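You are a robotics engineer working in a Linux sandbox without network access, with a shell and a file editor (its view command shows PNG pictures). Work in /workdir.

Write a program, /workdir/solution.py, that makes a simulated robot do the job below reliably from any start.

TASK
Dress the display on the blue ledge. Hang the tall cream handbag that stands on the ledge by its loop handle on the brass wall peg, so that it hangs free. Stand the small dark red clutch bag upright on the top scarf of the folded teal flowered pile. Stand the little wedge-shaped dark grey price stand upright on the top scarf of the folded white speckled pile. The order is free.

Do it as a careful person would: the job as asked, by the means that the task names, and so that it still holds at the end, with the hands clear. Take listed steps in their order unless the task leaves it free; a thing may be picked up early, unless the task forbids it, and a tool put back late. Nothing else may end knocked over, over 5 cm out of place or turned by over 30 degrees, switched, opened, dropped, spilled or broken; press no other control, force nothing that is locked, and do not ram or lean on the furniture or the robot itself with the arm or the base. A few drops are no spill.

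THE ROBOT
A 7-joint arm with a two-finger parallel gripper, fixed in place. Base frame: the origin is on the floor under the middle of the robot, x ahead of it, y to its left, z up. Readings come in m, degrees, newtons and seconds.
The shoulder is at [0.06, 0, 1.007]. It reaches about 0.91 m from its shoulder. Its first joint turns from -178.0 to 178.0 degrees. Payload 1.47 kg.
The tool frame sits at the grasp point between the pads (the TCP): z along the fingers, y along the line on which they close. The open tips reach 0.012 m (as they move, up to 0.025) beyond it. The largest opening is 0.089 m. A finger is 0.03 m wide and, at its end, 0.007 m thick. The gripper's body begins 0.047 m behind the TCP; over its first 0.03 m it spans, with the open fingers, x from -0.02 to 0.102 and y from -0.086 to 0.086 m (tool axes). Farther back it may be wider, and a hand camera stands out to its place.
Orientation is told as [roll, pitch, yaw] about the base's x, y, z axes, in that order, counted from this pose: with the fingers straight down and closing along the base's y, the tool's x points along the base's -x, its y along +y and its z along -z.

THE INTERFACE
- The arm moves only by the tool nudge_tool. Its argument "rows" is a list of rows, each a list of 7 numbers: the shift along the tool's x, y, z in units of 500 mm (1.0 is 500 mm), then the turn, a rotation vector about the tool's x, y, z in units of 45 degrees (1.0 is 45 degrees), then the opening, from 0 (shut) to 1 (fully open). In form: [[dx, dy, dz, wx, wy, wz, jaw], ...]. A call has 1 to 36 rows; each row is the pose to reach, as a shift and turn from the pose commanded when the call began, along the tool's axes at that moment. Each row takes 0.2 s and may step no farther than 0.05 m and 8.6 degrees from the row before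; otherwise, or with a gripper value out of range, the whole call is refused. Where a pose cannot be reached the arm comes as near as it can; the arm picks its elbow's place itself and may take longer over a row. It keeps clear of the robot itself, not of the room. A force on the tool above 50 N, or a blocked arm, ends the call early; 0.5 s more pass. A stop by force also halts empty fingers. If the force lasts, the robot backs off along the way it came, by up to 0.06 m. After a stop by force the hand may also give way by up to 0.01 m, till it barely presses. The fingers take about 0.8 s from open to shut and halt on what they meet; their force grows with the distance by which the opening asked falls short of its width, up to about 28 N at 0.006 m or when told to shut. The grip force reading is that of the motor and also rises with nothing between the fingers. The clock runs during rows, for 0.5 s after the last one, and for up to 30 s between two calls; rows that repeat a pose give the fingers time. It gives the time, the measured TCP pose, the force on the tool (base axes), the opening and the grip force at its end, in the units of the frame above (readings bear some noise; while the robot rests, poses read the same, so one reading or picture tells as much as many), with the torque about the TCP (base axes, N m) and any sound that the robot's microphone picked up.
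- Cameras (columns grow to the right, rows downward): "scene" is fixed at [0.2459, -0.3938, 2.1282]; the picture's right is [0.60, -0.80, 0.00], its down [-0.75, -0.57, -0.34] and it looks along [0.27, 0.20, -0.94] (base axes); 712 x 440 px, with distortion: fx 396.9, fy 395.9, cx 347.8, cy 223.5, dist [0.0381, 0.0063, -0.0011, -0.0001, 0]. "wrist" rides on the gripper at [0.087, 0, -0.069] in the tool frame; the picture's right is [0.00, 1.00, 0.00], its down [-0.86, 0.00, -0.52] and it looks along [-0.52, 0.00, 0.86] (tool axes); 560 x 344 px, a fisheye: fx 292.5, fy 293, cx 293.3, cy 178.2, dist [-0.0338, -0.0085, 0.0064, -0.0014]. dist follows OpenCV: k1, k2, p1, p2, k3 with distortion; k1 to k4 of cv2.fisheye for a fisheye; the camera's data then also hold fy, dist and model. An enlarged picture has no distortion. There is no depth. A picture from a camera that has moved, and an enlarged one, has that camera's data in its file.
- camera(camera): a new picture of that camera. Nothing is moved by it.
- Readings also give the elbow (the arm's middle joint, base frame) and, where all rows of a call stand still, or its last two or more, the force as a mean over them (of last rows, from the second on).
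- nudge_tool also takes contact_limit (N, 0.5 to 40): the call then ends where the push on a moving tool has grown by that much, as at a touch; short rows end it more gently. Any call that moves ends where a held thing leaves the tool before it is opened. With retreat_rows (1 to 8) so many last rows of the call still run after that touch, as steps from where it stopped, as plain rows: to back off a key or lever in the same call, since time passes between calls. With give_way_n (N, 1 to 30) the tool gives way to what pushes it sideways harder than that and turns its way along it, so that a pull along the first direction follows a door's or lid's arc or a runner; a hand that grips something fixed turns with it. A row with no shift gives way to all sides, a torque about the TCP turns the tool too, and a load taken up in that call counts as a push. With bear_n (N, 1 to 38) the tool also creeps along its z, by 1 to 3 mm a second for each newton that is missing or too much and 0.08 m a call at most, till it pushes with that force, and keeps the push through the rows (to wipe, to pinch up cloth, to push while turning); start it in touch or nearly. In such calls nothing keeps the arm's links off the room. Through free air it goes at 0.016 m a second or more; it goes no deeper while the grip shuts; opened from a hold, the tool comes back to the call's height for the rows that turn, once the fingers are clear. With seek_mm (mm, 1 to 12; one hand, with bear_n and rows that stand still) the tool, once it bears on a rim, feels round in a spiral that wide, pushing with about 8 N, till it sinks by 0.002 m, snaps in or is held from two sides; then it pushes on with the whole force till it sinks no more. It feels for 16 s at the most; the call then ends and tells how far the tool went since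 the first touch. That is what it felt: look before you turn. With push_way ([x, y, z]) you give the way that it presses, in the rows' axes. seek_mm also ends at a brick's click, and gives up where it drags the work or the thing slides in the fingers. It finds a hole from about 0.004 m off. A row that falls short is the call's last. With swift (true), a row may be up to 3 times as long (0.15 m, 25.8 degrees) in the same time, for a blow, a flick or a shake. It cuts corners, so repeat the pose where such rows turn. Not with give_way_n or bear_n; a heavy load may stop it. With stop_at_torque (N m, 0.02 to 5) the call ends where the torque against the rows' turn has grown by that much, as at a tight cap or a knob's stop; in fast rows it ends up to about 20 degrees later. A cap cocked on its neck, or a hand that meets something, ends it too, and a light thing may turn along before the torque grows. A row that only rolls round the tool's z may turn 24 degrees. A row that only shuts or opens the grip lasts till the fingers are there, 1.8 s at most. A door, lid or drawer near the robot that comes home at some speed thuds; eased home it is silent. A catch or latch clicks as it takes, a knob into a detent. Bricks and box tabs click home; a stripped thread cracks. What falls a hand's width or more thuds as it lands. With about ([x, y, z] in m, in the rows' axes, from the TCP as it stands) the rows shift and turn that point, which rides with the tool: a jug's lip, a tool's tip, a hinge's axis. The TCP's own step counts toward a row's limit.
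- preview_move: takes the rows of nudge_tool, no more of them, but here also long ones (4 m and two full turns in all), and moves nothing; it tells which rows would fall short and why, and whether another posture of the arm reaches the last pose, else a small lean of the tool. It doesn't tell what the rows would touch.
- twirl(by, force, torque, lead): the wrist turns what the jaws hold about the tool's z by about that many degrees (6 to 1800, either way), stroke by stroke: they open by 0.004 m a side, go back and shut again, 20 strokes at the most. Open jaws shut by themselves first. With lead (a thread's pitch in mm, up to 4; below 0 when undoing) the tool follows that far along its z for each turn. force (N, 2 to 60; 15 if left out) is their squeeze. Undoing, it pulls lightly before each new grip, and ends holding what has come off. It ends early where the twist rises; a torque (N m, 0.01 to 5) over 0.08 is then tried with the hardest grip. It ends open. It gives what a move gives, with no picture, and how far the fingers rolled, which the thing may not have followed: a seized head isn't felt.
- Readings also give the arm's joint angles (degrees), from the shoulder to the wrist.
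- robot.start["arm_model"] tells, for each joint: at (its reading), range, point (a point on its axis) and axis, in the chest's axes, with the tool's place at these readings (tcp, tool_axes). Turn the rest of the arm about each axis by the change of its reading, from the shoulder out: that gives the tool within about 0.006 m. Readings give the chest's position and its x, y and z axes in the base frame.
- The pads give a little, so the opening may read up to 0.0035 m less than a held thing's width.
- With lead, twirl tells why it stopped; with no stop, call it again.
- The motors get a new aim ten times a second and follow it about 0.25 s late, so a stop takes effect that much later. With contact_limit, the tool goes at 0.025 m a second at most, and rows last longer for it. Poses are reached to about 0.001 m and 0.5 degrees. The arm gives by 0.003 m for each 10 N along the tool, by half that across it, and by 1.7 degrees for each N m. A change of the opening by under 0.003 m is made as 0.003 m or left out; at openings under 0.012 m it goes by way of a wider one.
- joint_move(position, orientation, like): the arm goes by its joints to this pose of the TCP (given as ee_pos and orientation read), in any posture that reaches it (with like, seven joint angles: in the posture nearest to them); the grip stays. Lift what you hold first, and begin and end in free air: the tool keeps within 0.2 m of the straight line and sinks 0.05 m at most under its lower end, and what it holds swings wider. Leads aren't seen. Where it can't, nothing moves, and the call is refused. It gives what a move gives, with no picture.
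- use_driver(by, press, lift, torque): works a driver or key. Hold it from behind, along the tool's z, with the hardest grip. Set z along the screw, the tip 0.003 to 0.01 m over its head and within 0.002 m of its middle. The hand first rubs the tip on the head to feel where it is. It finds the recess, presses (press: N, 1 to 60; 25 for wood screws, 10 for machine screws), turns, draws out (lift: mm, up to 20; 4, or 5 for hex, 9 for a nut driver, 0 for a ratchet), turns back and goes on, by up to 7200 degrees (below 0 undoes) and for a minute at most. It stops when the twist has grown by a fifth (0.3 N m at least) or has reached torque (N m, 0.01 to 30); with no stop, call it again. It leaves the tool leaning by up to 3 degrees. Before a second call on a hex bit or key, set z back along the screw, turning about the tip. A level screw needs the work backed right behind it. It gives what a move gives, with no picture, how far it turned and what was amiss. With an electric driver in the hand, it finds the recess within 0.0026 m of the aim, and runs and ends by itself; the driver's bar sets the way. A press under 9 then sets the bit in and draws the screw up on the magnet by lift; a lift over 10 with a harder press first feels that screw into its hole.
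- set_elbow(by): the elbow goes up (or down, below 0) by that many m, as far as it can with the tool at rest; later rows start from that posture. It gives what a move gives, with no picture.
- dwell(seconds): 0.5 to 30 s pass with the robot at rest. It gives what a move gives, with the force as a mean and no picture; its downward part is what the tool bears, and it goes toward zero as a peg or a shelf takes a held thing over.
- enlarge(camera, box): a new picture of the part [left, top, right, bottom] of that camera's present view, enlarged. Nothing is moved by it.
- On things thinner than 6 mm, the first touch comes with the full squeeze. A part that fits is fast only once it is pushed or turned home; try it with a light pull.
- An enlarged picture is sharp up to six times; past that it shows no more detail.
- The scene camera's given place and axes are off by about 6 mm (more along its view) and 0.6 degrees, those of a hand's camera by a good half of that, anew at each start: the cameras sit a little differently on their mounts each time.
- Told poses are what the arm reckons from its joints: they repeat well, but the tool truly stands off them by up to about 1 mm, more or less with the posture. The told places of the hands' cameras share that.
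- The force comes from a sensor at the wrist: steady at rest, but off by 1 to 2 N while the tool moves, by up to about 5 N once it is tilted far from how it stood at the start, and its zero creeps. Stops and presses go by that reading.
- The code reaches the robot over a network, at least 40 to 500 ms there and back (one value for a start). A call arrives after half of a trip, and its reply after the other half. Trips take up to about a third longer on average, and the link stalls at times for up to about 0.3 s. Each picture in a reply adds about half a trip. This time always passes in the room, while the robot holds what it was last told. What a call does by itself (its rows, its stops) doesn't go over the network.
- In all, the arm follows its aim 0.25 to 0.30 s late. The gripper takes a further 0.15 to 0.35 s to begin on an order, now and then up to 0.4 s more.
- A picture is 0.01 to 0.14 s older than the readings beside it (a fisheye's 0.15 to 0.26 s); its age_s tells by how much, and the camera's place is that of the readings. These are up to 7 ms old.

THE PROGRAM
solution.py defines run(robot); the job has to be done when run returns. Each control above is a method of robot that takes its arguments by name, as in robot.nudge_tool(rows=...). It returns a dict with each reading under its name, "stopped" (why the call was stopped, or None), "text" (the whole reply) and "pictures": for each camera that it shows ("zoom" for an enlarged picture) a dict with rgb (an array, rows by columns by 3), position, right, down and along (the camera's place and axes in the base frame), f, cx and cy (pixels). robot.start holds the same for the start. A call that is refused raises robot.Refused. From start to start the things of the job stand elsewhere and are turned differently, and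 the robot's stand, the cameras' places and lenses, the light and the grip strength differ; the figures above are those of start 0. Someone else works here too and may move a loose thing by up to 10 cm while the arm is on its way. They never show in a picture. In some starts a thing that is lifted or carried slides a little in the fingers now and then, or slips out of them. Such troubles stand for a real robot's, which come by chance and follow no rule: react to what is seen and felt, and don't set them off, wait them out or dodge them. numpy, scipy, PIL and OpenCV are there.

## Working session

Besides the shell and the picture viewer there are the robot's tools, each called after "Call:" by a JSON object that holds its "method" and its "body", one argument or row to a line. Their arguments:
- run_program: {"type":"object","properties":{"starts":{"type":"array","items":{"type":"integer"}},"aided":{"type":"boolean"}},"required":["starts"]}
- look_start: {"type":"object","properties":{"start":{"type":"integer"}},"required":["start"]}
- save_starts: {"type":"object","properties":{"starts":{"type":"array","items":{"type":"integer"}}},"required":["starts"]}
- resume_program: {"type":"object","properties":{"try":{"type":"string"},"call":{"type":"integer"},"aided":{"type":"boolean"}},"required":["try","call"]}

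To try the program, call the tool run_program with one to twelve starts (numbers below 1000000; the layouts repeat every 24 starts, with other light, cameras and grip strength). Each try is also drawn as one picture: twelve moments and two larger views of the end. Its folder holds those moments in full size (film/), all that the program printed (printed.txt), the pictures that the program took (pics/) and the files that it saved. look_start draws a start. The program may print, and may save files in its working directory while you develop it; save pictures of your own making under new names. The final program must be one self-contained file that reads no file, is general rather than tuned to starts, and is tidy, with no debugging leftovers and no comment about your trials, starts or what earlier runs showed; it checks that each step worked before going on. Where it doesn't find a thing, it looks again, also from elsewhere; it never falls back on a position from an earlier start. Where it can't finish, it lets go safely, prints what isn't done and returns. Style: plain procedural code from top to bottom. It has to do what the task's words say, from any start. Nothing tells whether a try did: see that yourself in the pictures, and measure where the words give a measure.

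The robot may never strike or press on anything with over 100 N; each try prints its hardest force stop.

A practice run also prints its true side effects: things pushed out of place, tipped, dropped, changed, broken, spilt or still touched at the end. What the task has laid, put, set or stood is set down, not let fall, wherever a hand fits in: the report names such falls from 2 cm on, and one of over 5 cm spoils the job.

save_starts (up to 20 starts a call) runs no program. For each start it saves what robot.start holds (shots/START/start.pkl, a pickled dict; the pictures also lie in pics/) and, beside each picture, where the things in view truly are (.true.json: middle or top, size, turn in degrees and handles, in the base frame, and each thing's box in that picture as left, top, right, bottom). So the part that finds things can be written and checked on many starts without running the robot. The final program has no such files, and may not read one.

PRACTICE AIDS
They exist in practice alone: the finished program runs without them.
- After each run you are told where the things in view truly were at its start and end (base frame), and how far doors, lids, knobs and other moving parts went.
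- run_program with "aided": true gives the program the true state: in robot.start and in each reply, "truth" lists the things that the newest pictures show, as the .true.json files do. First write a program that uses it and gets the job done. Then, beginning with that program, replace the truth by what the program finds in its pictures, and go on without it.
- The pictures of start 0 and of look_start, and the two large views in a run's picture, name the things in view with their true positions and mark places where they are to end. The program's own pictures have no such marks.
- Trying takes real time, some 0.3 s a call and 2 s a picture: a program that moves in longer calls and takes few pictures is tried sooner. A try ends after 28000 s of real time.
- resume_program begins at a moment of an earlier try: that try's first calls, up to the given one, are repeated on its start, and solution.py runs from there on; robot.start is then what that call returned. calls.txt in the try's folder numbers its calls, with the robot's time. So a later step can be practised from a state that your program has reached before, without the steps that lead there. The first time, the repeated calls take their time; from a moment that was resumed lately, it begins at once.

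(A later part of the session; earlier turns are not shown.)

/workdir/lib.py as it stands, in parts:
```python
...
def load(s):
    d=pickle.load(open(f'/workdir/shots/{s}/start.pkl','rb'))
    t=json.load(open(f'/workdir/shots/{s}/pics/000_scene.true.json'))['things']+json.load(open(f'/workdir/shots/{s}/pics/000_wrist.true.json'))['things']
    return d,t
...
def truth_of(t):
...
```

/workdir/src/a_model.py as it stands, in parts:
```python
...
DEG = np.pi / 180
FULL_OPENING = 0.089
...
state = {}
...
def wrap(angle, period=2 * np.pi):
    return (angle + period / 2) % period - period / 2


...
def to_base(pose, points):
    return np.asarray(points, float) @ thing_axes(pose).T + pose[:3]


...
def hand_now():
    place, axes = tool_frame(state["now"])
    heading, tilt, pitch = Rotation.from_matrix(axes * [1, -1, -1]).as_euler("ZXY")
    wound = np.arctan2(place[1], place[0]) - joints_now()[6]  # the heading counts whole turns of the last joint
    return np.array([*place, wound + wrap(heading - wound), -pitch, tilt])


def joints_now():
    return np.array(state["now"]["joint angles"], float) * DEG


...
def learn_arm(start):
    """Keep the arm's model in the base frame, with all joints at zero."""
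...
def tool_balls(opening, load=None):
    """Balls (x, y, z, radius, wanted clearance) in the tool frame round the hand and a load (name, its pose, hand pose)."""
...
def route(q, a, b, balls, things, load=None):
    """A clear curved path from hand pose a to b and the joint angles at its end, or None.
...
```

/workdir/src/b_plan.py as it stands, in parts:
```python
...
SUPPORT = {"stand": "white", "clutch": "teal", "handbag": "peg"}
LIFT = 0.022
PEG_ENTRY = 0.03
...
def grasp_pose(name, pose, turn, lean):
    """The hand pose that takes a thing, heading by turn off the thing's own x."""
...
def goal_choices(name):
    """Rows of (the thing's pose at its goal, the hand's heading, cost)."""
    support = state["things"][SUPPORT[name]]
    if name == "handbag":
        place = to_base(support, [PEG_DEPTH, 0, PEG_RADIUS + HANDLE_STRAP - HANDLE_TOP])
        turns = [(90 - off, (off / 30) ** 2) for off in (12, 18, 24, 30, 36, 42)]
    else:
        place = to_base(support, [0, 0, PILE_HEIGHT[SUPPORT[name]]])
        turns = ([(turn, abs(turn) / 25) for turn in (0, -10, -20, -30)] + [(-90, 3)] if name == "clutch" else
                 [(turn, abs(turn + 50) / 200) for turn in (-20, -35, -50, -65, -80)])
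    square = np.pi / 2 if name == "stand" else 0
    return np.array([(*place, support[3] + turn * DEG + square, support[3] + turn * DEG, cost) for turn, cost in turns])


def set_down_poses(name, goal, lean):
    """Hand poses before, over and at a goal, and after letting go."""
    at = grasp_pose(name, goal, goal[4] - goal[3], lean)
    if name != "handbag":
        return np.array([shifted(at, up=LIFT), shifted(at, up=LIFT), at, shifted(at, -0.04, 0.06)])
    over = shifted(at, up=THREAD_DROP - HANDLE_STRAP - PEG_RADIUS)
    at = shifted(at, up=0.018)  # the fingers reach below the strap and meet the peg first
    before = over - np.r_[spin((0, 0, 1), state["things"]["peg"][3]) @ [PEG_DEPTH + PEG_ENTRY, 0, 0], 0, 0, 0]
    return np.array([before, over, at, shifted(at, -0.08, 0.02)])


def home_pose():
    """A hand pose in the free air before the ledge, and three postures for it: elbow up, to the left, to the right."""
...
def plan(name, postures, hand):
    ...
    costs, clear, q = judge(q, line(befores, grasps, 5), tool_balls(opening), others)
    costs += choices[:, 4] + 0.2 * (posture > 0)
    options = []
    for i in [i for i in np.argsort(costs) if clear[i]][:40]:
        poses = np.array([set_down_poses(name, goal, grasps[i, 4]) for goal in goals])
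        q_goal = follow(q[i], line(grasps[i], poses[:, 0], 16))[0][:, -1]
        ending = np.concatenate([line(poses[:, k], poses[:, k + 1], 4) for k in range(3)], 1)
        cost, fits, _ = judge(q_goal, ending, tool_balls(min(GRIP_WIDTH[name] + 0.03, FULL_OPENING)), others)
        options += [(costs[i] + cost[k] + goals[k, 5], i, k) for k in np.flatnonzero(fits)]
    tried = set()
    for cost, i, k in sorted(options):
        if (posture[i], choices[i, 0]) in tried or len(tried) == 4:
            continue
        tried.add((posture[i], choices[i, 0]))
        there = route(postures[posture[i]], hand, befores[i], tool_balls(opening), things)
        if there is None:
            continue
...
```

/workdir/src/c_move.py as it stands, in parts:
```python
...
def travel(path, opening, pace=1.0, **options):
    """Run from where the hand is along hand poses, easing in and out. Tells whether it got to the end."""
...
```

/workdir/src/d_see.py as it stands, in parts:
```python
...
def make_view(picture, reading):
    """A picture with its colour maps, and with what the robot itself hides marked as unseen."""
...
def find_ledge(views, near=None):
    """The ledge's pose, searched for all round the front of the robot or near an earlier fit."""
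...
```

```bash
cd /workdir && cat src/d_see.py; cat lib.py tsee.py tf.py
```

```text
# ---------------------------------------------------------------- seeing

def surface(rings):
    """The edges of the closed surface through rings of points: middle, vector and the normals of the two faces."""
    rings = np.array(rings, float)
    rings = np.concatenate([rings[:1] * 0 + rings[0].mean(0), rings, rings[:1] * 0 + rings[-1].mean(0)])
    beside = np.roll(rings, -1, 1)
    normals = unit(np.cross(beside[1:] - rings[:-1], rings[1:] - beside[:-1]))
    edges = np.concatenate([np.stack(group, 2).reshape(-1, 4, 3) for group in (
        (rings[1:-1], beside[1:-1], normals[:-1], normals[1:]),
        (rings[1:-2], rings[2:-1], normals[1:-1], np.roll(normals[1:-1], 1, 1)))])
    longest = np.ptp(rings.reshape(-1, 3), axis=0).max() / 9
    pieces = []
    for a, b, first, second in edges:
        count = int(np.ceil(np.linalg.norm(b - a) / longest))
        pieces += [(a + (b - a) * (k + 0.5) / count, (b - a) / count, first, second) for k in range(count)]
    return np.array(pieces)


def stack(levels):
    """Level rings with cut corners, from rows of (z, half length, half width, corner cut)."""
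    return [[(sx * (a - cx * cut), sy * (b - cy * cut), z) for sx, sy, cx, cy in (
        (1, 1, 0, 1), (1, 1, 1, 0), (-1, 1, 1, 0), (-1, 1, 0, 1), (-1, -1, 0, 1), (-1, -1, 1, 0), (1, -1, 1, 0), (1, -1, 0, 1))]
        for z, a, b, cut in levels]


def slab(a, b, height):
    return [[(a, b, z), (-a, b, z), (-a, -b, z), (a, -b, z)] for z in (0, height)]


def rod(start, end, radius):
    start, end = np.array(start, float), np.array(end, float)
    side = unit(np.cross(end - start, (0.3, 1, 0.2)))
    ring = spin(unit(end - start), np.arange(10) * np.pi / 5) @ side * radius
    return [start + ring, end + ring]


def strap():
    """Cross sections along the handbag's handle, which is half an ellipse."""
    rings = []
    for angle in np.linspace(0, np.pi, 11):
        cos, sin = np.cos(angle), np.sin(angle)
        middle = np.array([0.0312 * cos, 0, 0.272 + (HANDLE_TOP - HANDLE_STRAP / 2 - 0.272) * sin])
        out = unit(np.array([cos / 0.0312, 0, sin / 0.077])) * HANDLE_STRAP / 2
        rings.append([middle + a * out + (0, b, 0) for a, b in ((1, 0.002), (-1, 0.002), (-1, -0.002), (1, -0.002))])
    return rings


def finger(side):
    """Cross sections along an open finger, in the tool frame."""
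    sections = [(-0.02, 0.015, 0.0595), (-0.002, 0.015, 0.0585), (0.0, 0.015, 0.052), (0.009, 0.015, 0.052), (0.012, 0.0125, 0.052)]
    return [[(x, side * y, z) for x, y in ((a, b), (-a, b), (-a, 0.0445), (a, 0.0445))[::side]] for z, a, b in sections]


PARTS = {
    "handbag": [stack([(0, 0.091, 0.034, 0.012), (0.04, 0.096, 0.038, 0.014), (0.12, 0.093, 0.035, 0.013),
                       (0.2, 0.081, 0.025, 0.01), (0.269, 0.06, 0.012, 0.005)]), strap()],
    "clutch": [stack([(0, 0.084, 0.031, 0.01), (0.02, 0.086, 0.033, 0.01), (0.06, 0.077, 0.026, 0.009), (0.1, 0.054, 0.01, 0.004)])],
    "stand": [[[(x, 0.0297, 0), (x, 0, 0.032), (x, -0.0297, 0)] for x in (-0.033, 0.033)]],
    "teal": [slab(0.086, 0.066, 0.04)],
    "white": [slab(0.065, 0.055, 0.02)],
    "dark scarf": [slab(0.075, 0.075, 0.008)],
    "rack": [rod((0, 0, 0), (0, 0, 0.008), 0.036), rod((0, 0, 0.008), (0, 0, 0.25), 0.005)],
    "peg": [rod((0, 0, 0), (PEG_LENGTH, 0, 0), PEG_RADIUS)],
    "fingers": [finger(1), finger(-1)],
}
OUTLINE = {name: np.concatenate([surface(part) for part in parts]) for name, parts in PARTS.items()}
CORE = {name: OUTLINE[name][::len(OUTLINE[name]) // 24, 0] * 0.65 + 0.35 * np.mean(parts[0], (0, 1))
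        for name, parts in PARTS.items()}


def project(view, points):
    """Column and row of base points in a picture."""
    x, y, z = np.moveaxis((points - view["position"]) @ view["axes"].T, -1, 0)
    k = view.get("dist", np.zeros(5))
    if view.get("model") == "fisheye":
        radius = np.hypot(x, y) + 1e-9
        angle = np.arctan2(radius, z)
        square = np.minimum(angle, 1.3) ** 2
        scale = angle / radius * (1 + square * (k[0] + square * (k[1] + square * (k[2] + square * k[3]))))
    else:
        z = np.maximum(z, 1e-3)
        square = np.minimum((x * x + y * y) / (z * z), 2)
        scale = (1 + square * (k[0] + square * (k[1] + square * k[4]))) / z
    return x * scale * view["f"] + view["cx"], y * scale * view.get("fy", view["f"]) + view["cy"]


def sample(view, image, points):
    """The values of an image at base points; zero outside it."""
    shape = points.shape[:-1]
    count = int(np.prod(shape))
    columns, rows = [np.resize(np.float32(v).ravel(), (count // 1000 + 1, 1000)) for v in project(view, points)]
    values = cv2.remap(image, columns, rows, cv2.INTER_LINEAR)
    return values.reshape(-1, *image.shape[2:])[:count].reshape(*shape, *image.shape[2:])


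def above(values, level, softness):
    return 0.5 + 0.5 * np.tanh((values - level) / softness)


def colour_maps(rgb):
    """For each thing: how much each pixel looks like it, and a map that steps up by about 1 across its outline.

    Colours count against the furniture's blue in the same picture, which takes out the light and the cast."""
    log = np.log(cv2.GaussianBlur(np.float32(rgb), (0, 0), 0.7) + 10)
    colour = np.dstack([log[..., 0] - log[..., 2], log[..., 1] - (log[..., 0] + log[..., 2]) / 2, log.mean(2)])
    blue = colour[::3, ::3].reshape(-1, 3)
    blue = blue[blue[:, 2] > 3.6]
    blue = blue[blue[:, 0] < np.median(blue[:, 0])]
    warm, green, light = np.moveaxis(colour - np.float32([*np.median(blue[:, :2], 0), np.percentile(blue[:, 2], 80)]), 2, 0)
    plain = above(0.13, np.abs(green - 0.04), 0.04)
    other = np.maximum(above(warm, 0.3, 0.1), above(np.abs(green), 0.11, 0.04))
    cream = above(warm, 0.33, 0.1) * above(0.9, warm, 0.1) * plain * above(light, -1.0, 0.2)
    red = above(0.3 * warm - green, 0.22, 0.1) * above(-0.05, green, 0.05) * above(0, light, 0.2)
    brass = above(warm, 0.45, 0.15) * above(green, 0.04, 0.05)
    grey = above(warm, 0.1, 0.07) * above(0.7, warm, 0.1) * plain * above(-0.15, light, 0.2) * above(light, -1.45, 0.15)
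    white = above(warm, 0.22, 0.08) * plain * above(light, 0.05, 0.15)
    dark = above(-0.95, light, 0.2)
    maps = {"handbag": (cream, cream), "clutch": (red, red), "peg": (brass, brass), "rack": (brass, brass),
            "stand": (grey, (warm - light) * 2 - 4 * (1 - plain)), "teal": (above(green, 0.12, 0.04), other),
            "white": (white, white), "dark scarf": (grey, np.maximum(grey, other)), "fingers": (dark, -1.5 * light),
            "ledge": (1 - other, 3 * light - 3 * warm)}
    return {name: np.dstack(pair).astype(np.float32) for name, pair in maps.items()}


def make_view(picture, reading):
    """A picture with its colour maps, and with what the robot itself hides marked as unseen."""
    view = dict(picture, axes=np.array([picture["right"], picture["down"], picture["along"]], float))
    view["position"] = np.array(picture["position"], float)
    view["tool"] = tool_frame(reading)
    view["on hand"] = np.linalg.norm(view["position"] - view["tool"][0]) < 0.15
    if view["on hand"]:
        view["position"] += view["tool"][1] @ state["camera shift"]
    view["maps"] = colour_maps(picture["rgb"])
    seen = np.uint8(cv2.blur(picture["rgb"].max(2), (9, 9)) > 9)
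    seen[:2], seen[-2:], seen[:, :2], seen[:, -2:] = 0, 0, 0, 0
    balls = tool_balls(reading["opening"])
    centres = ball_centres(np.array([reading["joint angles"]]) * DEG, balls)[0]
    for centre, radius in zip(centres, np.r_[ARM_BALLS[:, 4], balls[:, 3]] + (0.005 if view["on hand"] else 0.015)):
        way = centre - view["position"]
        if way @ view["axes"][2] > radius:
            rim = centre + spin(unit(way), np.arange(12) * np.pi / 6) @ unit(np.cross(way, view["axes"][0])) * radius
            cv2.fillConvexPoly(seen, np.int32(np.clip(project(view, rim), -3000, 3000)).T.copy(), 0)
    view["seen"] = np.float32(seen)
    return view


def match(name, poses, view, gap):
    """For poses of a thing: how well its outline and colour fit a picture (up to 1), and the share of it in sight.

    The picture is read at the given distance to either side of the outline."""
    middle, vector, first, second = OUTLINE[name].transpose(1, 0, 2)
    axes, image = thing_axes(poses), view["maps"][name]
    eye = ((view["position"] - poses[:, :3])[:, None] @ axes)[:, 0]
    facing = [eye @ normal.T > (middle * normal).sum(1) for normal in (first, second)]
    which, edge = np.nonzero(facing[0] != facing[1])
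    sight = middle[edge] - eye[which]
    distance = np.linalg.norm(sight, axis=1)
    out = np.cross(vector[edge], sight)
    weight = np.linalg.norm(out, axis=1) / distance ** 2
    out = unit(out) * (np.sign((out * (first + second)[edge]).sum(1)) * np.maximum(gap, 1.2 * distance / view["f"]))[:, None]
    points = np.einsum("nij,knj->kni", axes[which], np.stack([middle[edge] - out, middle[edge] + out])) + poses[which, :3]
    inner, outer = sample(view, image, points)
    seen = weight * (sample(view, view["seen"], points).min(0) if name != "fingers" else 1)
    step = np.tanh(1.5 * (inner[:, 1] - outer[:, 1])) * (0.4 + 0.6 * inner[:, 0])
    total, shown, fit = [np.bincount(which, values, len(poses)) for values in (weight, seen, seen * step)]
    core = CORE[name] @ axes.transpose(0, 2, 1) + poses[:, None, :3]
    visible = sample(view, view["seen"], core) + 1e-3
    colour = (sample(view, image, core)[..., 0] * visible).sum(1) / visible.sum(1)
    return fit / (shown + 1e-9) * (0.4 + 0.6 * colour), shown / (total + 1e-9)


def match_all(name, poses, views, gap):
    fits, shares = np.transpose([match(name, poses, view, gap) for view in views], (1, 0, 2))
    return (fits * shares).sum(0) / (shares.sum(0) + 0.25)


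def climb(score, start, spread, generations=10):
    """The best parameters near a start, by drawing trials and narrowing in on the best ones."""
    elite = np.array([start], float)
    spread = np.array(spread, float)
    for _ in range(generations):
        trials = np.vstack([elite[:1], elite.mean(0) + spread * state["dice"].standard_normal((48, len(spread)))])
        scores = score(trials)
        elite = trials[np.argsort(-scores)[:8]]
        spread = 0.4 * spread + 0.65 * elite.std(0)
    return elite[0], scores.max()


def refine(name, pose, views, free, gaps=(0.006, 0.003, 0.001)):
    """Fit a thing's pose to pictures, coarse to fine. free gives each parameter's play per metre of the gap."""
    for gap in gaps:
        pose, score = climb(lambda poses: match_all(name, poses, views, gap), pose, np.multiply(free, 1.3 * gap), 7)
    return pose, score


def calibrate_camera(views):
    """The wrist camera sits a little off its told place: the open fingers in its pictures show by how much."""
    views = [dict(view, position=(view["position"] - view["tool"][0]) @ view["tool"][1], axes=view["axes"] @ view["tool"][1])
             for view in views]
    return refine("fingers", np.zeros(6), views, (1, 1, 1, 0, 0, 0), (0.003, 0.0012, 0.0005))


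def ledge_lines():
    """Rows of a point on one of the ledge's borders, the way into its top, and whether the top ends there in the open."""
    lines = [((0, y, 0), (1, 0, 0), 1) for y in np.linspace(-0.72, 0.2, 32)]
    lines += [((x, -0.738, 0), (0, 1, 0), 1) for x in np.linspace(0.02, 0.4, 20)]
    lines += [((0.423, y, 0), (-1, 0, 0), 0) for y in np.linspace(-0.7, 0.2, 16)]
    lines += [((x, 0.235, 0), (0, -1, 0), 0) for x in np.linspace(0.08, 0.4, 12)]
    return [np.array(column, float) for column in zip(*lines)]


def match_ledge(poses, views, gap):
    """How well poses of the ledge fit: its top is blue, and lighter than what lies beyond its borders."""
    points, inward, _ = ledge_lines()
    top = np.stack(np.meshgrid((0.27, 0.38), np.linspace(-0.7, 0.2, 8), 0), -1).reshape(-1, 3)
    local = np.vstack([points + gap * inward, points - gap * inward, top])
    places = local @ thing_axes(poses).transpose(0, 2, 1) + poses[:, None, :3]
    score = 0
    for view in views:
        values, seen = sample(view, view["maps"]["ledge"], places), sample(view, view["seen"], places)
        inner, outer, rest = np.split(values, [len(points), 2 * len(points)], 1)
        both = np.minimum(*np.split(seen[:, :2 * len(points)], 2, 1))
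        score += (np.tanh(np.abs(inner[..., 1] - outer[..., 1]) * 1.5) * inner[..., 0] * both).mean(1) + 0.3 * rest[..., 0].mean(1)
    return score / len(views)


def find_ledge(views, near=None):
    """The ledge's pose, searched for all round the front of the robot or near an earlier fit."""
    starts = [near]
    if near is None:
        yaw, ahead, aside = np.stack(np.meshgrid(np.arange(-100, 101, 4) * DEG, np.arange(0.28, 0.62, 0.025),
                                                 np.arange(-0.25, 0.45, 0.04)), 0).reshape(3, -1)
        poses = np.zeros((len(yaw), 6))
        poses[:, 0], poses[:, 1] = ahead * np.cos(yaw) - aside * np.sin(yaw), ahead * np.sin(yaw) + aside * np.cos(yaw)
        poses[:, 2], poses[:, 3] = LEDGE_HEIGHT, yaw
        scores = np.concatenate([match_ledge(part, views, 0.025) for part in np.array_split(poses, 10)])
        starts = distinct(poses, scores, 8, 0.06)
    fits = []
    for pose in starts:
        for gap in (0.016, 0.008):
            pose, score = climb(lambda poses: match_ledge(poses, views, gap), pose, np.array([1, 1.5, 0, 2, 0, 0]) * gap, 7)
        fits.append((pose, score))
    return max(fits, key=lambda fit: fit[1])


def distinct(poses, scores, count, apart):
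    """The best poses that differ from each other."""
    poses, best = poses[np.argsort(-scores)], []
    while len(poses) and len(best) < count:
        best.append(poses[0])
        offset = poses - poses[0]
        poses = poses[np.maximum(np.linalg.norm(offset[:, :3], axis=1), 0.05 * np.abs(offset[:, 3:]).max(1)) > apart]
    return best


def search(name, views, places, turns, free):
    """The best fit of a thing among places (rows of x, y, z) and turns (rows of yaw, pitch, roll)."""
    probes = places[:, None] + np.mean(PARTS[name][0], (0, 1)) * [0, 0, 1] + 0.006 * np.r_[np.eye(3), -np.eye(3)]
    seen = [sample(view, view["seen"], probes) for view in views]
    colour = sum(s * sample(view, view["maps"][name], probes)[..., 0] for s, view in zip(seen, views)) / (sum(seen) + 0.3)
    places = places[np.argsort(-colour.mean(1))[:260]]
    poses = np.c_[np.repeat(places, len(turns), 0), np.tile(turns, (len(places), 1))]
    scores = np.concatenate([match_all(name, part, views, 0.009) for part in np.array_split(poses, len(poses) // 500 + 1)])
    fits = [refine(name, pose, views, free, (0.006, 0.003)) for pose in distinct(poses, scores, 5, 0.02)]
    return refine(name, max(fits, key=lambda fit: fit[1])[0], views, free, (0.002, 0.001))

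import numpy as np, cv2, pickle, json
from scipy.spatial.transform import Rotation as Rot
R0=np.diag([-1.,1,-1])
def load(s):
    d=pickle.load(open(f'/workdir/shots/{s}/start.pkl','rb'))
    t=json.load(open(f'/workdir/shots/{s}/pics/000_scene.true.json'))['things']+json.load(open(f'/workdir/shots/{s}/pics/000_wrist.true.json'))['things']
    return d,t
def loadpic(f):
    p=json.load(open(f[:-4]+'.json'))
    for k in ('position','right','down','along'): p[k]=np.array(p[k])
    p['rgb']=cv2.imread(f)[:,:,::-1].copy()
    return p
def axes(p): return np.array([p['right'],p['down'],p['along']],float)
def project(p,P):
    P=np.asarray(P,float); c=(P-np.asarray(p['position']))@axes(p).T
    x,y,z=c[...,0],c[...,1],c[...,2]
    k=p.get('dist'); m=p.get('model')
    if m=='fisheye':
        r=np.hypot(x,y)+1e-12; t=np.arctan2(r,z); t2=t*t
        s=t*(1+t2*(k[0]+t2*(k[1]+t2*(k[2]+t2*k[3]))))/r
        u,v=x*s,y*s
    else:
        u,v=x/z,y/z
        if k is not None and m=='radial':
            r2=u*u+v*v; s=1+r2*(k[0]+r2*(k[1]+r2*k[4]))
            u,v=u*s+2*k[2]*u*v+k[3]*(r2+2*u*u), v*s+k[2]*(r2+2*v*v)+2*k[3]*u*v
    return np.stack([u*p['f']+p['cx'],v*p.get('fy',p['f'])+p['cy']],-1)
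def rays(p,uv):
    uv=np.asarray(uv,float); u=(uv[...,0]-p['cx'])/p['f']; v=(uv[...,1]-p['cy'])/p.get('fy',p['f'])
    k=p.get('dist'); m=p.get('model')
    if m=='fisheye':
        rd=np.hypot(u,v)+1e-12; t=rd.copy()
        for _ in range(12):
            t2=t*t; t=rd/(1+t2*(k[0]+t2*(k[1]+t2*(k[2]+t2*k[3]))))
        c=np.stack([u/rd*np.sin(t),v/rd*np.sin(t),np.cos(t)],-1)
    else:
        x,y=u,v
        if m=='radial':
            for _ in range(12):
                r2=x*x+y*y; s=1+r2*(k[0]+r2*(k[1]+r2*k[4]))
                x,y=(u-2*k[2]*x*y-k[3]*(r2+2*x*x))/s,(v-k[2]*(r2+2*y*y)-2*k[3]*x*y)/s
        c=np.stack([x,y,np.ones_like(x)],-1); c/=np.linalg.norm(c,axis=-1,keepdims=True)
    return c@axes(p)
def onplane(p,uv,val,ax=2):
    d=rays(p,uv); o=np.asarray(p['position'])
    return o+d*((val-o[ax])/d[...,ax])[...,None]
def tri(obs):
    A=np.zeros((3,3)); b=np.zeros(3)
    for p,uv in obs:
        d=rays(p,uv); M=np.eye(3)-np.outer(d,d); A+=M; b+=M@np.asarray(p['position'])
    return np.linalg.solve(A,b)
def truth_of(t):
    o={}
    for th in t:
        n=th['name']; sz=th['size']
        k={'handbag':'handbag','clutch bag':'clutch','price stand':'stand'}.get(n)
        if n=='folded scarf' and abs(th['centre'][2]-0.905)<0.003 and sz[0]>0.15: k='teal'
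        if n=='folded scarf' and abs(th['centre'][2]-0.885)<0.003 and sz[0]<0.15: k='white'
        if k: o[k]=np.array([*th['centre'][:2],th['foot_top_z'][0] if k not in('teal','white') else 0.87,np.radians(th['yaw'])])
    yaw=np.radians(45*round(np.degrees(o['teal'][3]-np.radians(4))/45)); c,s=np.cos(yaw),np.sin(yaw); M=np.array([[c,-s],[s,c]])
    o['ledge']=np.array([*(o['teal'][:2]+M@[0.425-0.511,0.51]),0.87,yaw])
    return o
def place(pose,pts):
    c,s=np.cos(pose[3]),np.sin(pose[3])
    return np.asarray(pts,float)@np.array([[c,s,0],[-s,c,0],[0,0,1]])+pose[:3]
import sys,time,pickle
import lib
exec(open('src/a_model.py').read()+open('src/d_see.py').read())
np.set_printoptions(precision=1,suppress=True,linewidth=170)
def setup(s):
    d,t=lib.load(s); T={k:np.r_[v,0,0] for k,v in lib.truth_of(t).items()}; state.clear(); learn_arm(d); state['now']=d
    state['dice']=np.random.default_rng(0); state['camera shift']=np.zeros(3)
    L=T['ledge']; T['peg']=np.r_[to_base(L,[0.255,0,0.408]),L[3:]]; T['rack']=np.r_[to_base(L,[0.26,-0.44,0]),L[3:]]
    T['dark scarf']=np.r_[to_base(L,[0.115,-0.275,0]),L[3:]]
    return d,T
def draw(im,view,name,pose,col=(0,255,0),k=1):
    mid,vec,a,b=OUTLINE[name].transpose(1,0,2); eye=to_local(pose,view['position'])
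    m=(((eye-mid)*a).sum(1)>0)!=(((eye-mid)*b).sum(1)>0)
    for p,q in zip(mid[m]-vec[m]/2,mid[m]+vec[m]/2):
        u=(np.transpose(project(view,to_base(pose,[p,q])))+0.5)*k-0.5
        if np.abs(u).max()<5000: cv2.line(im,tuple(np.int32(u[0]*16)),tuple(np.int32(u[1]*16)),col,1,cv2.LINE_AA,4)
def err(p,t,L,per=np.pi): return np.r_[(p[:3]-t[:3])@thing_axes(L)*1000,wrap(p[3]-t[3],per)/DEG]
if __name__=='__main__':
  for s in map(int,sys.argv[1:]):
    d,T=setup(s); t0=time.time()
    V=[make_view(d['pictures'][c],d) for c in ('scene','wrist')]
    f,fs=calibrate_camera(V[1:]); state['camera shift']=-f[:3]; V[1]=make_view(d['pictures']['wrist'],d)
    L,sc=find_ledge(V)
    print(s,'fing',f[:3]*1000,'%.2f'%fs,'ledge',err(L,T['ledge'],T['ledge'],2*np.pi),'%.2f %.1fs'%(sc,time.time()-t0),flush=True)
from tsee import *
rows=[]
for s in (0,9,19,36):
    d,T=setup(s); v=make_view(d['pictures']['wrist'],d)
    f,fs=calibrate_camera([v]); print(f[:3]*1000,fs)
    vv=dict(v,position=(v['position']-v['tool'][0])@v['tool'][1],axes=v['axes']@v['tool'][1])
    im=cv2.resize(np.uint8(255*(v['rgb'][:,:,::-1]/255.)**0.55),None,fx=3,fy=3,interpolation=cv2.INTER_CUBIC)
    draw(im,vv,'fingers',f,k=3)
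    rows.append(np.hstack([im[620:,330:650],im[620:,1120:1440]]))
cv2.imwrite('v/a.png',np.vstack([np.hstack(rows[:2]),np.hstack(rows[2:])]))
```

View /workdir/start0/pics/000_scene.png

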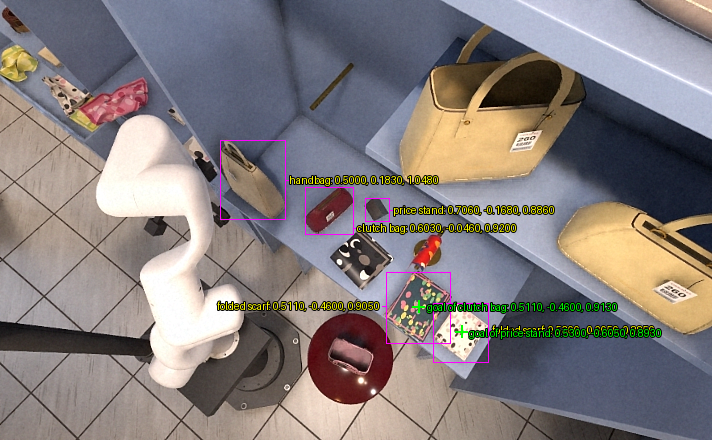

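View /workdir/start0/pics/000_wrist.png

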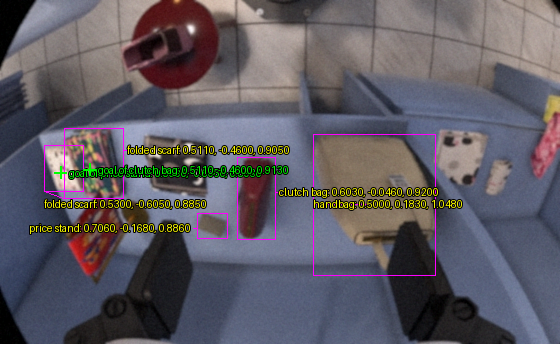

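```bash
cd /workdir && ls runs runs/008_start3 runs/008_start3/pics | head -90; cat runs/008_start3/printed.txt | cut -c1-330; cat tplan.py; cat shots/0/pics/000_scene.true.json | head -c 2500
```

```text
runs:
002_start1
004_start5
005_start5
006_start3
007_start3
008_start3

runs/008_start3:
calls.txt
film
film.png
pics
printed.txt
solution.py

runs/008_start3/pics:
000_scene.json
000_scene.png
000_wrist.json
000_wrist.png
007_wrist.json
007_wrist.png
009_wrist.json
009_wrist.png
012_wrist.json
012_wrist.png
014_wrist.json
014_wrist.png
017_wrist.json
017_wrist.png
018_scene.json
018_scene.png
023_wrist.json
023_wrist.png
025_wrist.json
025_wrist.png
027_wrist.json
027_wrist.png
030_wrist.json
030_wrist.png
033_wrist.json
033_wrist.png
037_wrist.json
037_wrist.png
039_wrist.json
039_wrist.png
042_wrist.json
042_wrist.png
044_wrist.json
044_wrist.png
049_wrist.json
049_wrist.png
050_scene.json
050_scene.png
052_wrist.json
052_wrist.png
054_wrist.json
054_wrist.png
057_wrist.json
057_wrist.png
059_wrist.json
059_wrist.png
062_wrist.json
062_wrist.png
066_wrist.json
066_wrist.png
068_wrist.json
068_wrist.png
071_wrist.json
071_wrist.png
073_wrist.json
073_wrist.png
075_wrist.json
075_wrist.png
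077_scene.json
077_scene.png
079_wrist.json
079_wrist.png
082_wrist.json
082_wrist.png
084_wrist.json
084_wrist.png
086_wrist.json
086_wrist.png
[5.5, -40.1, -12.8, 102.9, -17.4, 87.2, 14.7]
stand [90. 30.] 0
before 16.3 [0.7645, -0.2049, 0.9786] F [0.2, -0.4, 0.4] M [0.07, 0.04, 0.02] 0.0888 0.1 None [([0.773, -0.208, 0.886], -112.0, 0)] []
at 20.8 [0.7688, -0.2056, 0.898] F [0.0, -0.3, 0.1] M [0.05, 0.0, 0.02] 0.0888 0.1 None [([0.773, -0.208, 0.886], -112.0, 0)] []
closed 23.8 [0.7688, -0.2055, 0.8982] F [-0.3, -0.1, 0.2] M [0.01, -0.04, 0.03] 0.066 27.0 None [([0.773, -0.208, 0.886], -112.0, 0)] []
lifted 25.7 [0.7682, -0.2068, 0.9216] F [0.0, 0.2, -0.9] M [-0.02, -0.01, -0.02] 0.066 27.7 None [([0.773, -0.209, 0.909], -112.0, 0)] []
carried 29.7 [0.6929, -0.2202, 0.9387] F [0.0, -0.4, 0.4] M [0.06, 0.01, 0.02] 0.0 17.6 stopped in row 10: the held thing left the tool; the commanded pose is now the measured one [([0.736, -0.215, 0.886], -115.0, 0)] []
over 50.0 [0.5274, -0.6014, 0.9407] F [0.1, -0.2, 0.1] M [0.02, 0.01, 0.01] 0.0 22.2 None [([0.736, -0.215, 0.886], -115.0, 0)] []
down 52.8 [0.5275, -0.6018, 0.9187] F [-0.1, -0.2, 0.4] M [0.05, -0.01, 0.02] 0.0 22.4 stopped in row 4: the force on the tool changed by as much as was asked; the commanded pose now lies on the row's line, as far along as the tool got [([0.736, -0.215, 0.886], -115.0, 0)] []
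open 55.0 [0.5274, -0.602, 0.9192] F [-0.4, -0.9, 1.1] M [0.04, -0.03, 0.02] 0.03 0.1 None [([0.736, -0.215, 0.886], -115.0, 0)] []
away 57.8 [0.5143, -0.5848, 1.0131] F [-0.3, -0.4, 0.0] M [0.05, -0.05, 0.02] 0.03 0.2 None [([0.736, -0.215, 0.886], -115.0, 0)] []
home 64.2 [0.3598, -0.1378, 1.305] F [0.0, -0.5, -0.1] M [0.07, -0.02, 0.04] 0.03 0.0 None [([0.736, -0.215, 0.886], -115.0, 0)] []
clutch [ 0. 14.] 0
before 72.3 [0.6073, -0.0972, 1.0347] F [0.1, 0.1, -0.2] M [-0.01, 0.0, -0.01] 0.0888 0.1 None [([0.603, -0.096, 0.92], -8.0, 0)] []
at 77.3 [0.6073, -0.0965, 0.9436] F [-0.2, -0.2, 0.0] M [0.03, -0.03, 0.01] 0.0888 0.1 None [([0.603, -0.096, 0.92], -8.0, 0)] []
closed 80.0 [0.6073, -0.097, 0.9465] F [0.5, -0.5, -0.1] M [0.06, 0.02, 0.02] 0.0464 23.6 stopped in row 2: the held thing left the tool; the commanded pose is now the measured one [([0.604, -0.095, 0.923], -10.0, 4)] []
lifted 82.0 [0.6077, -0.0962, 0.9657] F [0.1, -0.2, -2.1] M [0.03, -0.01, 0.01] 0.0413 24.2 None [([0.604, -0.095, 0.942], -11.0, 6)] []
carried 93.9 [0.5163, -0.4597, 1.0066] F [0.0, -0.4, -2.0] M [0.06, -0.01, 0.0] 0.0389 25.7 None [([0.512, -0.46, 0.982], 1.0, 10)] []
over 96.0 [0.5164, -0.4597, 1.007] F [-0.2, -0.4, -1.9] M [0.05, -0.03, 0.0] 0.0389 25.7 None [([0.512, -0.459, 0.982], 1.0, 10)] []
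down 98.6 [0.5158, -0.4593, 0.9877] F [0.0, 0.2, -1.3] M [0.05, 0.02, 0.0] 0.0389 25.8 stopped in row 4: the force on the tool changed by as much as was asked; the commanded pose now lies on the row's line, as far along as the tool got [([0.511, -0.459, 0.964], 1.0, 10)] []
open 101.0 [0.5159, -0.46, 0.9884] F [0.1, -0.4, -0.2] M [0.06, 0.0, 0.01] 0.0691 0.0 None [([0.51, -0.467, 0.96], -3.0, 0)] []
away 103.7 [0.5064, -0.4603, 1.0833] F [-0.2, -0.5, -0.1] M [0.08, -0.03, 0.03] 0.0691 0.0 None [([0.51, -0.467, 0.96], -3.0, 0)] []
home 109.3 [0.3594, -0.1385, 1.3065] F [0.1, -0.6, -0.1] M [0.08, 0.0, 0.03] 0.0691 0.0 None [([0.51, -0.467, 0.96], -3.0, 0)] []
handbag [ 0. 85.] 1
before 120.2 [0.4823, 0.1084, 1.2836] F [0.3, 0.2, -0.2] M [0.03, -0.02, 0.03] 0.0552 0.0 None [([0.495, 0.131, 1.048], 60.0, 0)] []
at 124.1 [0.4923, 0.1263, 1.2206] F [0.6, -0.1, -0.2] M [0.03, -0.01, 0.09] 0.0552 0.0 None [([0.495, 0.131, 1.048], 60.0, 0)] []
closed 126.7 [0.4923, 0.126, 1.2214] F [0.2, -0.5, -0.2] M [0.02, -0.06, 0.06] 0.0079 27.6 None [([0.495, 0.131, 1.048], 60.0, 0)] []
lifted 128.6 [0.4917, 0.1256, 1.2433] F [0.6, 0.0, -3.7] M [0.03, -0.02, 0.06] 0.0079 28.0 None [([0.496, 0.131, 1.07], 60.0, 0)] []
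carried 133.3 [0.6484, 0.0451, 1.3151] F [0.3, -0.1, -0.2] M [0.05, -0.01, 0.03] 0.0 22.7 stopped in row 16: the held thing left the tool; the commanded pose is now the measured one [([0.763, 0.091, 1.043], 84.0, 29)] []
over 139.2 [0.7424, 0.0448, 1.3162] F [0.6, 0.2, -0.3] M [0.05, -0.01, 0.07] 0.0 22.6 None [([0.763, 0.091, 1.043], 84.0, 29)] []
down 141.5 [0.7423, 0.0445, 1.303] F [1.3, 0.3, 0.8] M [0.05, -0.02, 0.08] 0.0 22.4 stopped in row 3: the force on the tool changed by as much as was asked; the commanded pose now lies on the row's line, as far along as the tool got [([0.763, 0.091, 1.043], 84.0, 29)] []
open 144.1 [0.7421, 0.0448, 1.3035] F [-0.3, 0.9, 1.5] M [0.03, -0.02, 0.11] 0.0295 0.1 None [([0.763, 0.091, 1.043], 84.0, 29)] []
away 146.7 [0.7104, -0.0293, 1.3379] F [0.6, 0.0, -0.1] M [0.02, 0.01, 0.08] 0.03 0.0 None [([0.763, 0.091, 1.043], 84.0, 29)] []
no way home
import sys,time,pickle
import lib
exec(open('src/a_model.py').read()+open('src/b_plan.py').read())
np.set_printoptions(precision=3,suppress=True,linewidth=150)
def setup(s):
    d,t=lib.load(s); T=lib.truth_of(t); state.clear(); learn_arm(d); state['now']=d
    L=T['ledge']; T['peg']=np.r_[to_base(L,[0.255,0,0.408]),L[3]]; T['rack']=np.r_[to_base(L,[0.26,-0.44,0]),L[3]]; T['robot']=np.zeros(4)
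    state['things']=T
def why(q,hands,balls,things):
    track,miss=follow(q,hands[None]); Q=track[0]; out=[]
    for n,p in things.items():
        full=BOXES[n]
        for bi,b in enumerate(full):
            BOXES[n]=[b]; lim=state['arm']['limits']; state['arm']['limits']=np.array([[-99,99]]*7)
            r=room_left(Q,balls,{n:p}); 
            if r.min()<0.6:
                k=r.argmin(); ra=room_left(Q[k:k+1],balls[:0],{n:p})[0]
                j=np.argmin([room_left(Q[k:k+1],balls[j:j+1],{n:p})[0] for j in range(len(balls))])
                out.append('%s%d %.2f@%d %s'%(n,bi,r.min(),k,'arm' if ra<=r.min()+1e-6 else 'ball%d'%j))
            state['arm']['limits']=lim
        BOXES[n]=full
    return out,'miss %.4f'%miss.max(),np.round(Q[-1]/DEG).tolist()
def diag(name,n=8):
    h,Q=home_pose(); things=state['things']; pose=things[name]; ch=grasp_choices(name); others=without(things,name)
    G=np.array([grasp_pose(name,pose,*c[:2]) for c in ch]); B=np.array([shifted(g,-c[2],c[3]) for g,c in zip(G,ch)])
    q=follow(Q[0],line(h,B,16))[0][:,-1]; balls=tool_balls(APPROACH_OPENING[name])
    cost,clear,qe=judge(q,line(B,G,5),balls,others)
    for i in np.argsort(cost)[:n]:
        print(' pick',np.round(ch[i,:2]/DEG),ch[i,3],'%.2f'%cost[i],*why(q[i],line(B[i],G[i],5)[0],balls,others))
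if __name__=='__main__':
  for s in map(int,sys.argv[1:]):
    setup(s); h,Q=home_pose(); todo=['stand','clutch','handbag']; out=[]
    t0=time.time()
    while todo:
        for n in todo:
            p=plan(n,Q,h)
            if p: break
            out.append(n+' NO')
        else: break
        todo.remove(n); state['things'][n]=p['goal'][:4]; c=p['choice']
        out.append('%s p%d turn%d lean%d up%.2f goal%d c%.1f'%(n,p['posture'],round(c[0]/DEG),round(c[1]/DEG),c[3],round((p['goal'][4]-state['things']['ledge'][3])/DEG),p['cost']))
    print(s,'%.0fs'%(time.time()-t0),' | '.join(out),flush=True)
{"time_s": 0.0, "things": [{"name": "handbag", "centre": [0.5, 0.183, 1.048], "size": [0.192, 0.077, 0.356], "yaw": -91.0, "tilt": 0, "foot_top_z": [0.87, 1.226], "box": [220, 140, 285, 219]}, {"name": "brass scarf peg", "top": [0.76, 0.05, 1.28], "size": [0.14, 0.014], "yaw": 0.0}, {"name": "price stand", "centre": [0.706, -0.168, 0.886], "size": [0.066, 0.06, 0.032], "yaw": 66.0, "tilt": 0, "foot_top_z": [0.87, 0.902], "box": [365, 198, 389, 221]}, {"name": "folded scarf", "centre": [0.53, -0.605, 0.885], "size": [0.13, 0.11, 0.01], "yaw": -2.0, "tilt": 0, "foot_top_z": [0.88, 0.89], "box": [433, 303, 488, 362]}, {"name": "clutch bag", "centre": [0.603, -0.046, 0.92], "size": [0.173, 0.067, 0.1], "yaw": -10.0, "tilt": 0, "foot_top_z": [0.87, 0.97], "box": [305, 187, 353, 234]}, {"name": "folded scarf", "centre": [0.511, -0.46, 0.905], "size": [0.17, 0.13, 0.01], "yaw": 4.0, "tilt": 0, "foot_top_z": [0.9, 0.91], "box": [386, 272, 450, 343]}]}
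```

```bash
cd /workdir && python3 - <<'E'
import re
s=open('src/b_plan.py').read()
s=s.replace('''    """Rows of (the thing's pose at its goal, the hand's heading, cost)."""''','''    """Rows of (x, y, z of the thing's foot at its goal, the hand's heading, cost)."""''')
s=s.replace('''    square = np.pi / 2 if name == "stand" else 0
    return np.array([(*place, support[3] + turn * DEG + square, support[3] + turn * DEG, cost) for turn, cost in turns])
''','''    return np.array([(*place, support[3] + turn * DEG, cost) for turn, cost in turns])


def goal_pose(name, goal):
    return np.array([*goal[:3], goal[3] + SQUARE[name], 0, 0])
''')
s=s.replace('''    at = grasp_pose(name, goal, goal[4] - goal[3], lean)''','''    at = grasp_pose(name, goal_pose(name, goal), -SQUARE[name], lean)''')
s=s.replace('goals[k, 5]','goals[k, 4]')
s=s.replace('''    square = np.pi / 2 if name == "stand" else 0
    return pose + [0, 0, 0, wrap(turn - square, np.pi)]''','''    return pose + [0, 0, 0, wrap(turn - SQUARE[name], np.pi), 0, 0]''')
s=s.replace('LIFT = 0.022','SQUARE = {"stand": np.pi / 2, "clutch": 0, "handbag": 0}\nLIFT = 0.022')
open('src/b_plan.py','w').write(s)
t=open('tplan.py').read()
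t=t.replace('''    d,t=lib.load(s); T=lib.truth_of(t); state.clear(); learn_arm(d); state['now']=d
    L=T['ledge']; T['peg']=np.r_[to_base(L,[0.255,0,0.408]),L[3]]; T['rack']=np.r_[to_base(L,[0.26,-0.44,0]),L[3]]; T['robot']=np.zeros(4)
''','''    d,t=lib.load(s); T={k:np.r_[v,0,0] for k,v in lib.truth_of(t).items()}; state.clear(); learn_arm(d); state['now']=d
    state['dice']=np.random.default_rng(0)
    L=T['ledge']; T['peg']=np.r_[to_base(L,[0.257,0,0.408]),L[3:]]; T['rack']=np.r_[to_base(L,[0.26,-0.44,0]),L[3:]]; T['robot']=np.zeros(6)
    T['dark scarf']=np.r_[to_base(L,[0.115,-0.275,0]),L[3:]]
''')
t=t.replace("state['things'][n]=p['goal'][:4]","state['things'][n]=goal_pose(n,p['goal'])").replace("p['goal'][4]-","p['goal'][3]-")
open('tplan.py','w').write(t)
E
export OMP_NUM_THREADS=1; (python3 tplan.py $(seq 0 11) > v/p1.txt 2>&1 &  python3 tplan.py $(seq 12 23) > v/p2.txt 2>&1; wait); cat v/p1.txt v/p2.txt; python3 - <<'E'
import lib,numpy as np
np.set_printoptions(precision=3,suppress=True,linewidth=150)
for s in range(24):
    d,t=lib.load(s); T=lib.truth_of(t); L=T['ledge']; c,si=np.cos(L[3]),np.sin(L[3])
    def loc(p): return '(%.3f %.3f %4d)'%(*((p[:2]-L[:2])@np.array([[c,-si],[si,c]])),round(np.degrees((p[3]-L[3]+np.pi/2)%np.pi-np.pi/2)))
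    print(s,'robot',loc(np.array([0.06,0,0,0])),*[k[:4]+loc(T[k]) for k in('handbag','clutch','stand') if k in T])
E
```

```text
0 3s stand p0 turn-90 lean30 up0.07 goal-52 c0.1 | clutch p0 turn0 lean14 up0.09 goal4 c0.4 | handbag p2 turn180 lean95 up0.04 goal72 c1.3
1 2s stand p0 turn-90 lean30 up0.02 goal-52 c0.1 | clutch p0 turn12 lean28 up0.09 goal4 c3.3 | handbag p2 turn0 lean75 up0.06 goal66 c2.0
2 2s stand p0 turn-90 lean22 up0.07 goal-52 c0.1 | clutch p0 turn0 lean14 up0.09 goal4 c0.4 | handbag p1 turn152 lean95 up0.06 goal66 c3.1
3 3s stand p0 turn90 lean30 up0.07 goal-52 c0.1 | clutch p0 turn0 lean14 up0.09 goal4 c0.4 | handbag p1 turn0 lean85 up0.06 goal66 c1.6
4 3s stand p0 turn90 lean30 up0.07 goal-52 c0.1 | clutch p2 turn168 lean36 up0.09 goal4 c3.2 | handbag p1 turn180 lean85 up0.06 goal66 c1.9
5 3s stand p0 turn-90 lean22 up0.02 goal-52 c0.1 | clutch p0 turn0 lean14 up0.09 goal4 c0.4 | handbag p2 turn0 lean95 up0.01 goal72 c1.2
6 3s stand p0 turn-90 lean30 up0.07 goal-52 c0.1 | clutch p0 turn180 lean14 up0.09 goal4 c0.5 | handbag p2 turn0 lean75 up0.06 goal60 c3.1
7 3s stand p0 turn90 lean30 up0.07 goal-52 c0.1 | clutch p0 turn0 lean14 up0.09 goal4 c0.4 | handbag p2 turn165 lean95 up0.04 goal72 c2.0
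8 3s stand p0 turn-90 lean30 up0.07 goal-52 c0.1 | clutch p0 turn0 lean7 up0.09 goal4 c0.6 | handbag p2 turn-15 lean75 up0.06 goal66 c3.0
9 3s stand p0 turn-81 lean30 up0.02 goal-52 c0.7 | clutch p0 turn0 lean14 up0.09 goal4 c0.4 | handbag p2 turn180 lean95 up0.01 goal72 c1.2
10 2s stand p0 turn-90 lean30 up0.02 goal-52 c0.1 | clutch p0 turn0 lean28 up0.05 goal4 c1.4 | handbag p2 turn180 lean95 up0.06 goal72 c1.3
11 3s stand p0 turn-90 lean30 up0.07 goal-52 c0.6 | clutch p0 turn0 lean21 up0.09 goal4 c0.7 | handbag p2 turn0 lean95 up0.04 goal66 c1.4
12 3s stand p0 turn90 lean15 up0.02 goal-52 c0.2 | clutch p0 turn180 lean14 up0.09 goal4 c0.4 | handbag p2 turn180 lean95 up0.04 goal72 c1.1
13 3s stand p0 turn-90 lean30 up0.02 goal-52 c0.1 | clutch p0 turn0 lean14 up0.09 goal4 c0.9 | handbag p2 turn180 lean85 up0.01 goal66 c1.3
14 3s stand p0 turn90 lean30 up0.02 goal-37 c0.1 | clutch p0 turn0 lean7 up0.09 goal4 c0.6 | handbag p2 turn0 lean95 up0.01 goal78 c1.3
15 3s stand p0 turn-90 lean30 up0.02 goal-52 c0.1 | clutch p0 turn0 lean14 up0.09 goal4 c0.4 | handbag p2 turn180 lean95 up0.04 goal66 c1.8
16 4s stand p0 turn90 lean30 up0.02 goal-52 c0.1 | clutch NO | handbag p2 turn0 lean75 up0.06 goal54 c3.9 | clutch p0 turn0 lean21 up0.09 goal4 c0.7
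17 3s stand p0 turn90 lean38 up0.02 goal-52 c0.3 | clutch p0 turn180 lean14 up0.09 goal4 c0.4 | handbag p2 turn165 lean95 up0.01 goal72 c2.0
18 3s stand p0 turn-90 lean22 up0.02 goal-52 c0.3 | clutch p0 turn0 lean14 up0.09 goal4 c0.4 | handbag p2 turn0 lean85 up0.01 goal66 c1.4
19 3s stand p0 turn107 lean30 up0.07 goal-52 c1.5 | clutch p0 turn0 lean14 up0.09 goal4 c0.4 | handbag p2 turn180 lean75 up0.04 goal54 c2.7
20 4s stand NO | clutch p1 turn0 lean36 up0.05 goal4 c1.9 | stand p0 turn90 lean30 up0.07 goal-52 c0.3 | handbag p2 turn0 lean95 up0.04 goal60 c1.9
21 3s stand p0 turn-90 lean30 up0.07 goal-52 c0.1 | clutch p0 turn180 lean14 up0.09 goal4 c0.4 | handbag p1 turn180 lean95 up0.06 goal72 c1.2
22 3s stand p0 turn-90 lean15 up0.07 goal-52 c0.4 | clutch p0 turn0 lean28 up0.09 goal4 c1.3 | handbag p2 turn180 lean95 up0.04 goal72 c1.1
23 3s stand p0 turn90 lean15 up0.02 goal-52 c0.2 | clutch p0 turn0 lean7 up0.09 goal4 c0.7 | handbag p1 turn15 lean85 up0.06 goal72 c2.1
0 robot (-0.365 -0.050    0) hand(0.075 0.133   89) clut(0.178 -0.096  -10) stan(0.281 -0.218   66)
1 robot (-0.365 -0.100    0) hand(0.147 0.065    8) clut(0.076 -0.061    1) stan(0.273 -0.250  -60)
2 robot (-0.383 -0.092  -45) hand(0.098 0.049  -30) clut(0.088 -0.151   -2) stan(0.307 -0.179   27)
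3 robot (-0.365 -0.050    0) hand(0.070 0.081   60) clut(0.178 -0.146   -8) stan(0.348 -0.258   68)
4 robot (-0.365 -0.100    0) hand(0.149 -0.012    1) clut(0.115 -0.140    0) stan(0.296 -0.213   60)
5 robot (-0.365 -0.050    0) hand(0.125 0.128  -84) clut(0.150 -0.084   81) stan(0.263 -0.178   55)
6 robot (-0.365 -0.050    0) hand(0.077 0.093   38) clut(0.080 -0.122   10) stan(0.299 -0.220   63)
7 robot (-0.365 -0.100    0) hand(0.083 0.048  -40) clut(0.115 -0.140    0) stan(0.350 -0.200   61)
8 robot (-0.315 -0.050    0) hand(0.093 0.120    9) clut(0.114 -0.131    4) stan(0.239 -0.251   64)
9 robot (-0.365 -0.050    0) hand(0.180 0.126   86) clut(0.115 -0.140    0) stan(0.346 -0.200   21)
10 robot (-0.365 -0.100    0) hand(0.073 0.039  -44) clut(0.115 -0.140    0) stan(0.322 -0.253  -62)
11 robot (-0.365 0.000    0) hand(0.150 0.105   66) clut(0.115 -0.140    0) stan(0.261 -0.223   20)
12 robot (-0.365 -0.100    0) hand(0.127 0.115   69) clut(0.134 -0.115   22) stan(0.267 -0.283  -57)
13 robot (-0.365 -0.050    0) hand(0.101 0.064   69) clut(0.115 -0.140    0) stan(0.303 -0.211    6)
14 robot (-0.315 -0.050    0) hand(0.128 0.098  -52) clut(0.122 -0.104    1) stan(0.357 -0.223  -38)
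15 robot (-0.415 -0.100    0) hand(0.058 0.084   84) clut(0.174 -0.142    7) stan(0.296 -0.285   33)
16 robot (-0.365 0.000    0) hand(0.076 -0.033    9) clut(0.115 -0.140    0) stan(0.314 -0.265   40)
17 robot (-0.365 -0.050    0) hand(0.187 0.085  -71) clut(0.119 -0.118  -29) stan(0.368 -0.261   60)
18 robot (-0.365 -0.050    0) hand(0.045 0.117  -79) clut(0.115 -0.140    0) stan(0.304 -0.225  -26)
19 robot (-0.415 -0.100    0) hand(0.135 0.008   -8) clut(0.115 -0.140    0) stan(0.354 -0.214   21)
20 robot (-0.415 -0.050    0) hand(0.108 0.051   78) clut(0.115 -0.140    0) stan(0.270 -0.193   52)
21 robot (-0.365 -0.050    0) hand(0.175 0.068   30) clut(0.101 -0.114    8) stan(0.295 -0.260   65)
22 robot (-0.365 -0.100    0) hand(0.172 0.028   56) clut(0.115 -0.140    0) stan(0.258 -0.181   58)
23 robot (-0.315 -0.050    0) hand(0.102 0.035   41) clut(0.166 -0.147    1) stan(0.319 -0.208   14)
```

```bash
cd /workdir && cat > src/x_survey.py <<'E'

import pickle
SURVEY = [(0.0, -0.44, 0.4, -30, 42), (0.03, -0.2, 0.42, -5, 48), (-0.02, -0.22, 0.42, 30, 85), (-0.08, -0.02, 0.45, 5, 80), (-0.06, -0.06, 0.46, 15, 48)]
def run(robot):
    state.clear(); state.update(robot=robot,now=robot.start,dice=np.random.default_rng(0)); learn_arm(robot.start)
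    state["camera shift"]=np.zeros(3)
    V=[make_view(robot.start['pictures'][c],robot.start) for c in ('scene','wrist')]
    L,sc=find_ledge(V)
    T=state['things']={'ledge':L,'robot':np.zeros(6)}
    h,Q=home_pose()
    out=[robot.start]
    travel(route(joints_now(),hand_now(),h,tool_balls(FULL_OPENING),T)[0],FULL_OPENING)
    for x,y,z,heading,lean in SURVEY:
        g=np.r_[to_base(L,[x,y,z]),L[3]+heading*DEG,lean*DEG,0]
        r=route(joints_now(),hand_now(),g,tool_balls(FULL_OPENING),T)
        if r is None: print('no route'); continue
        travel(r[0],FULL_OPENING); now=state['now']
        z=robot.camera(camera='wrist'); print(list(z.keys()),z['text'][:200],now['joint angles'])
        out.append({**now,**z})
    pickle.dump(out,open('survey.pkl','wb'))
E
cat src/a_model.py src/b_plan.py src/c_move.py src/d_see.py src/x_survey.py > solution.py
```

```text
(no output)
```

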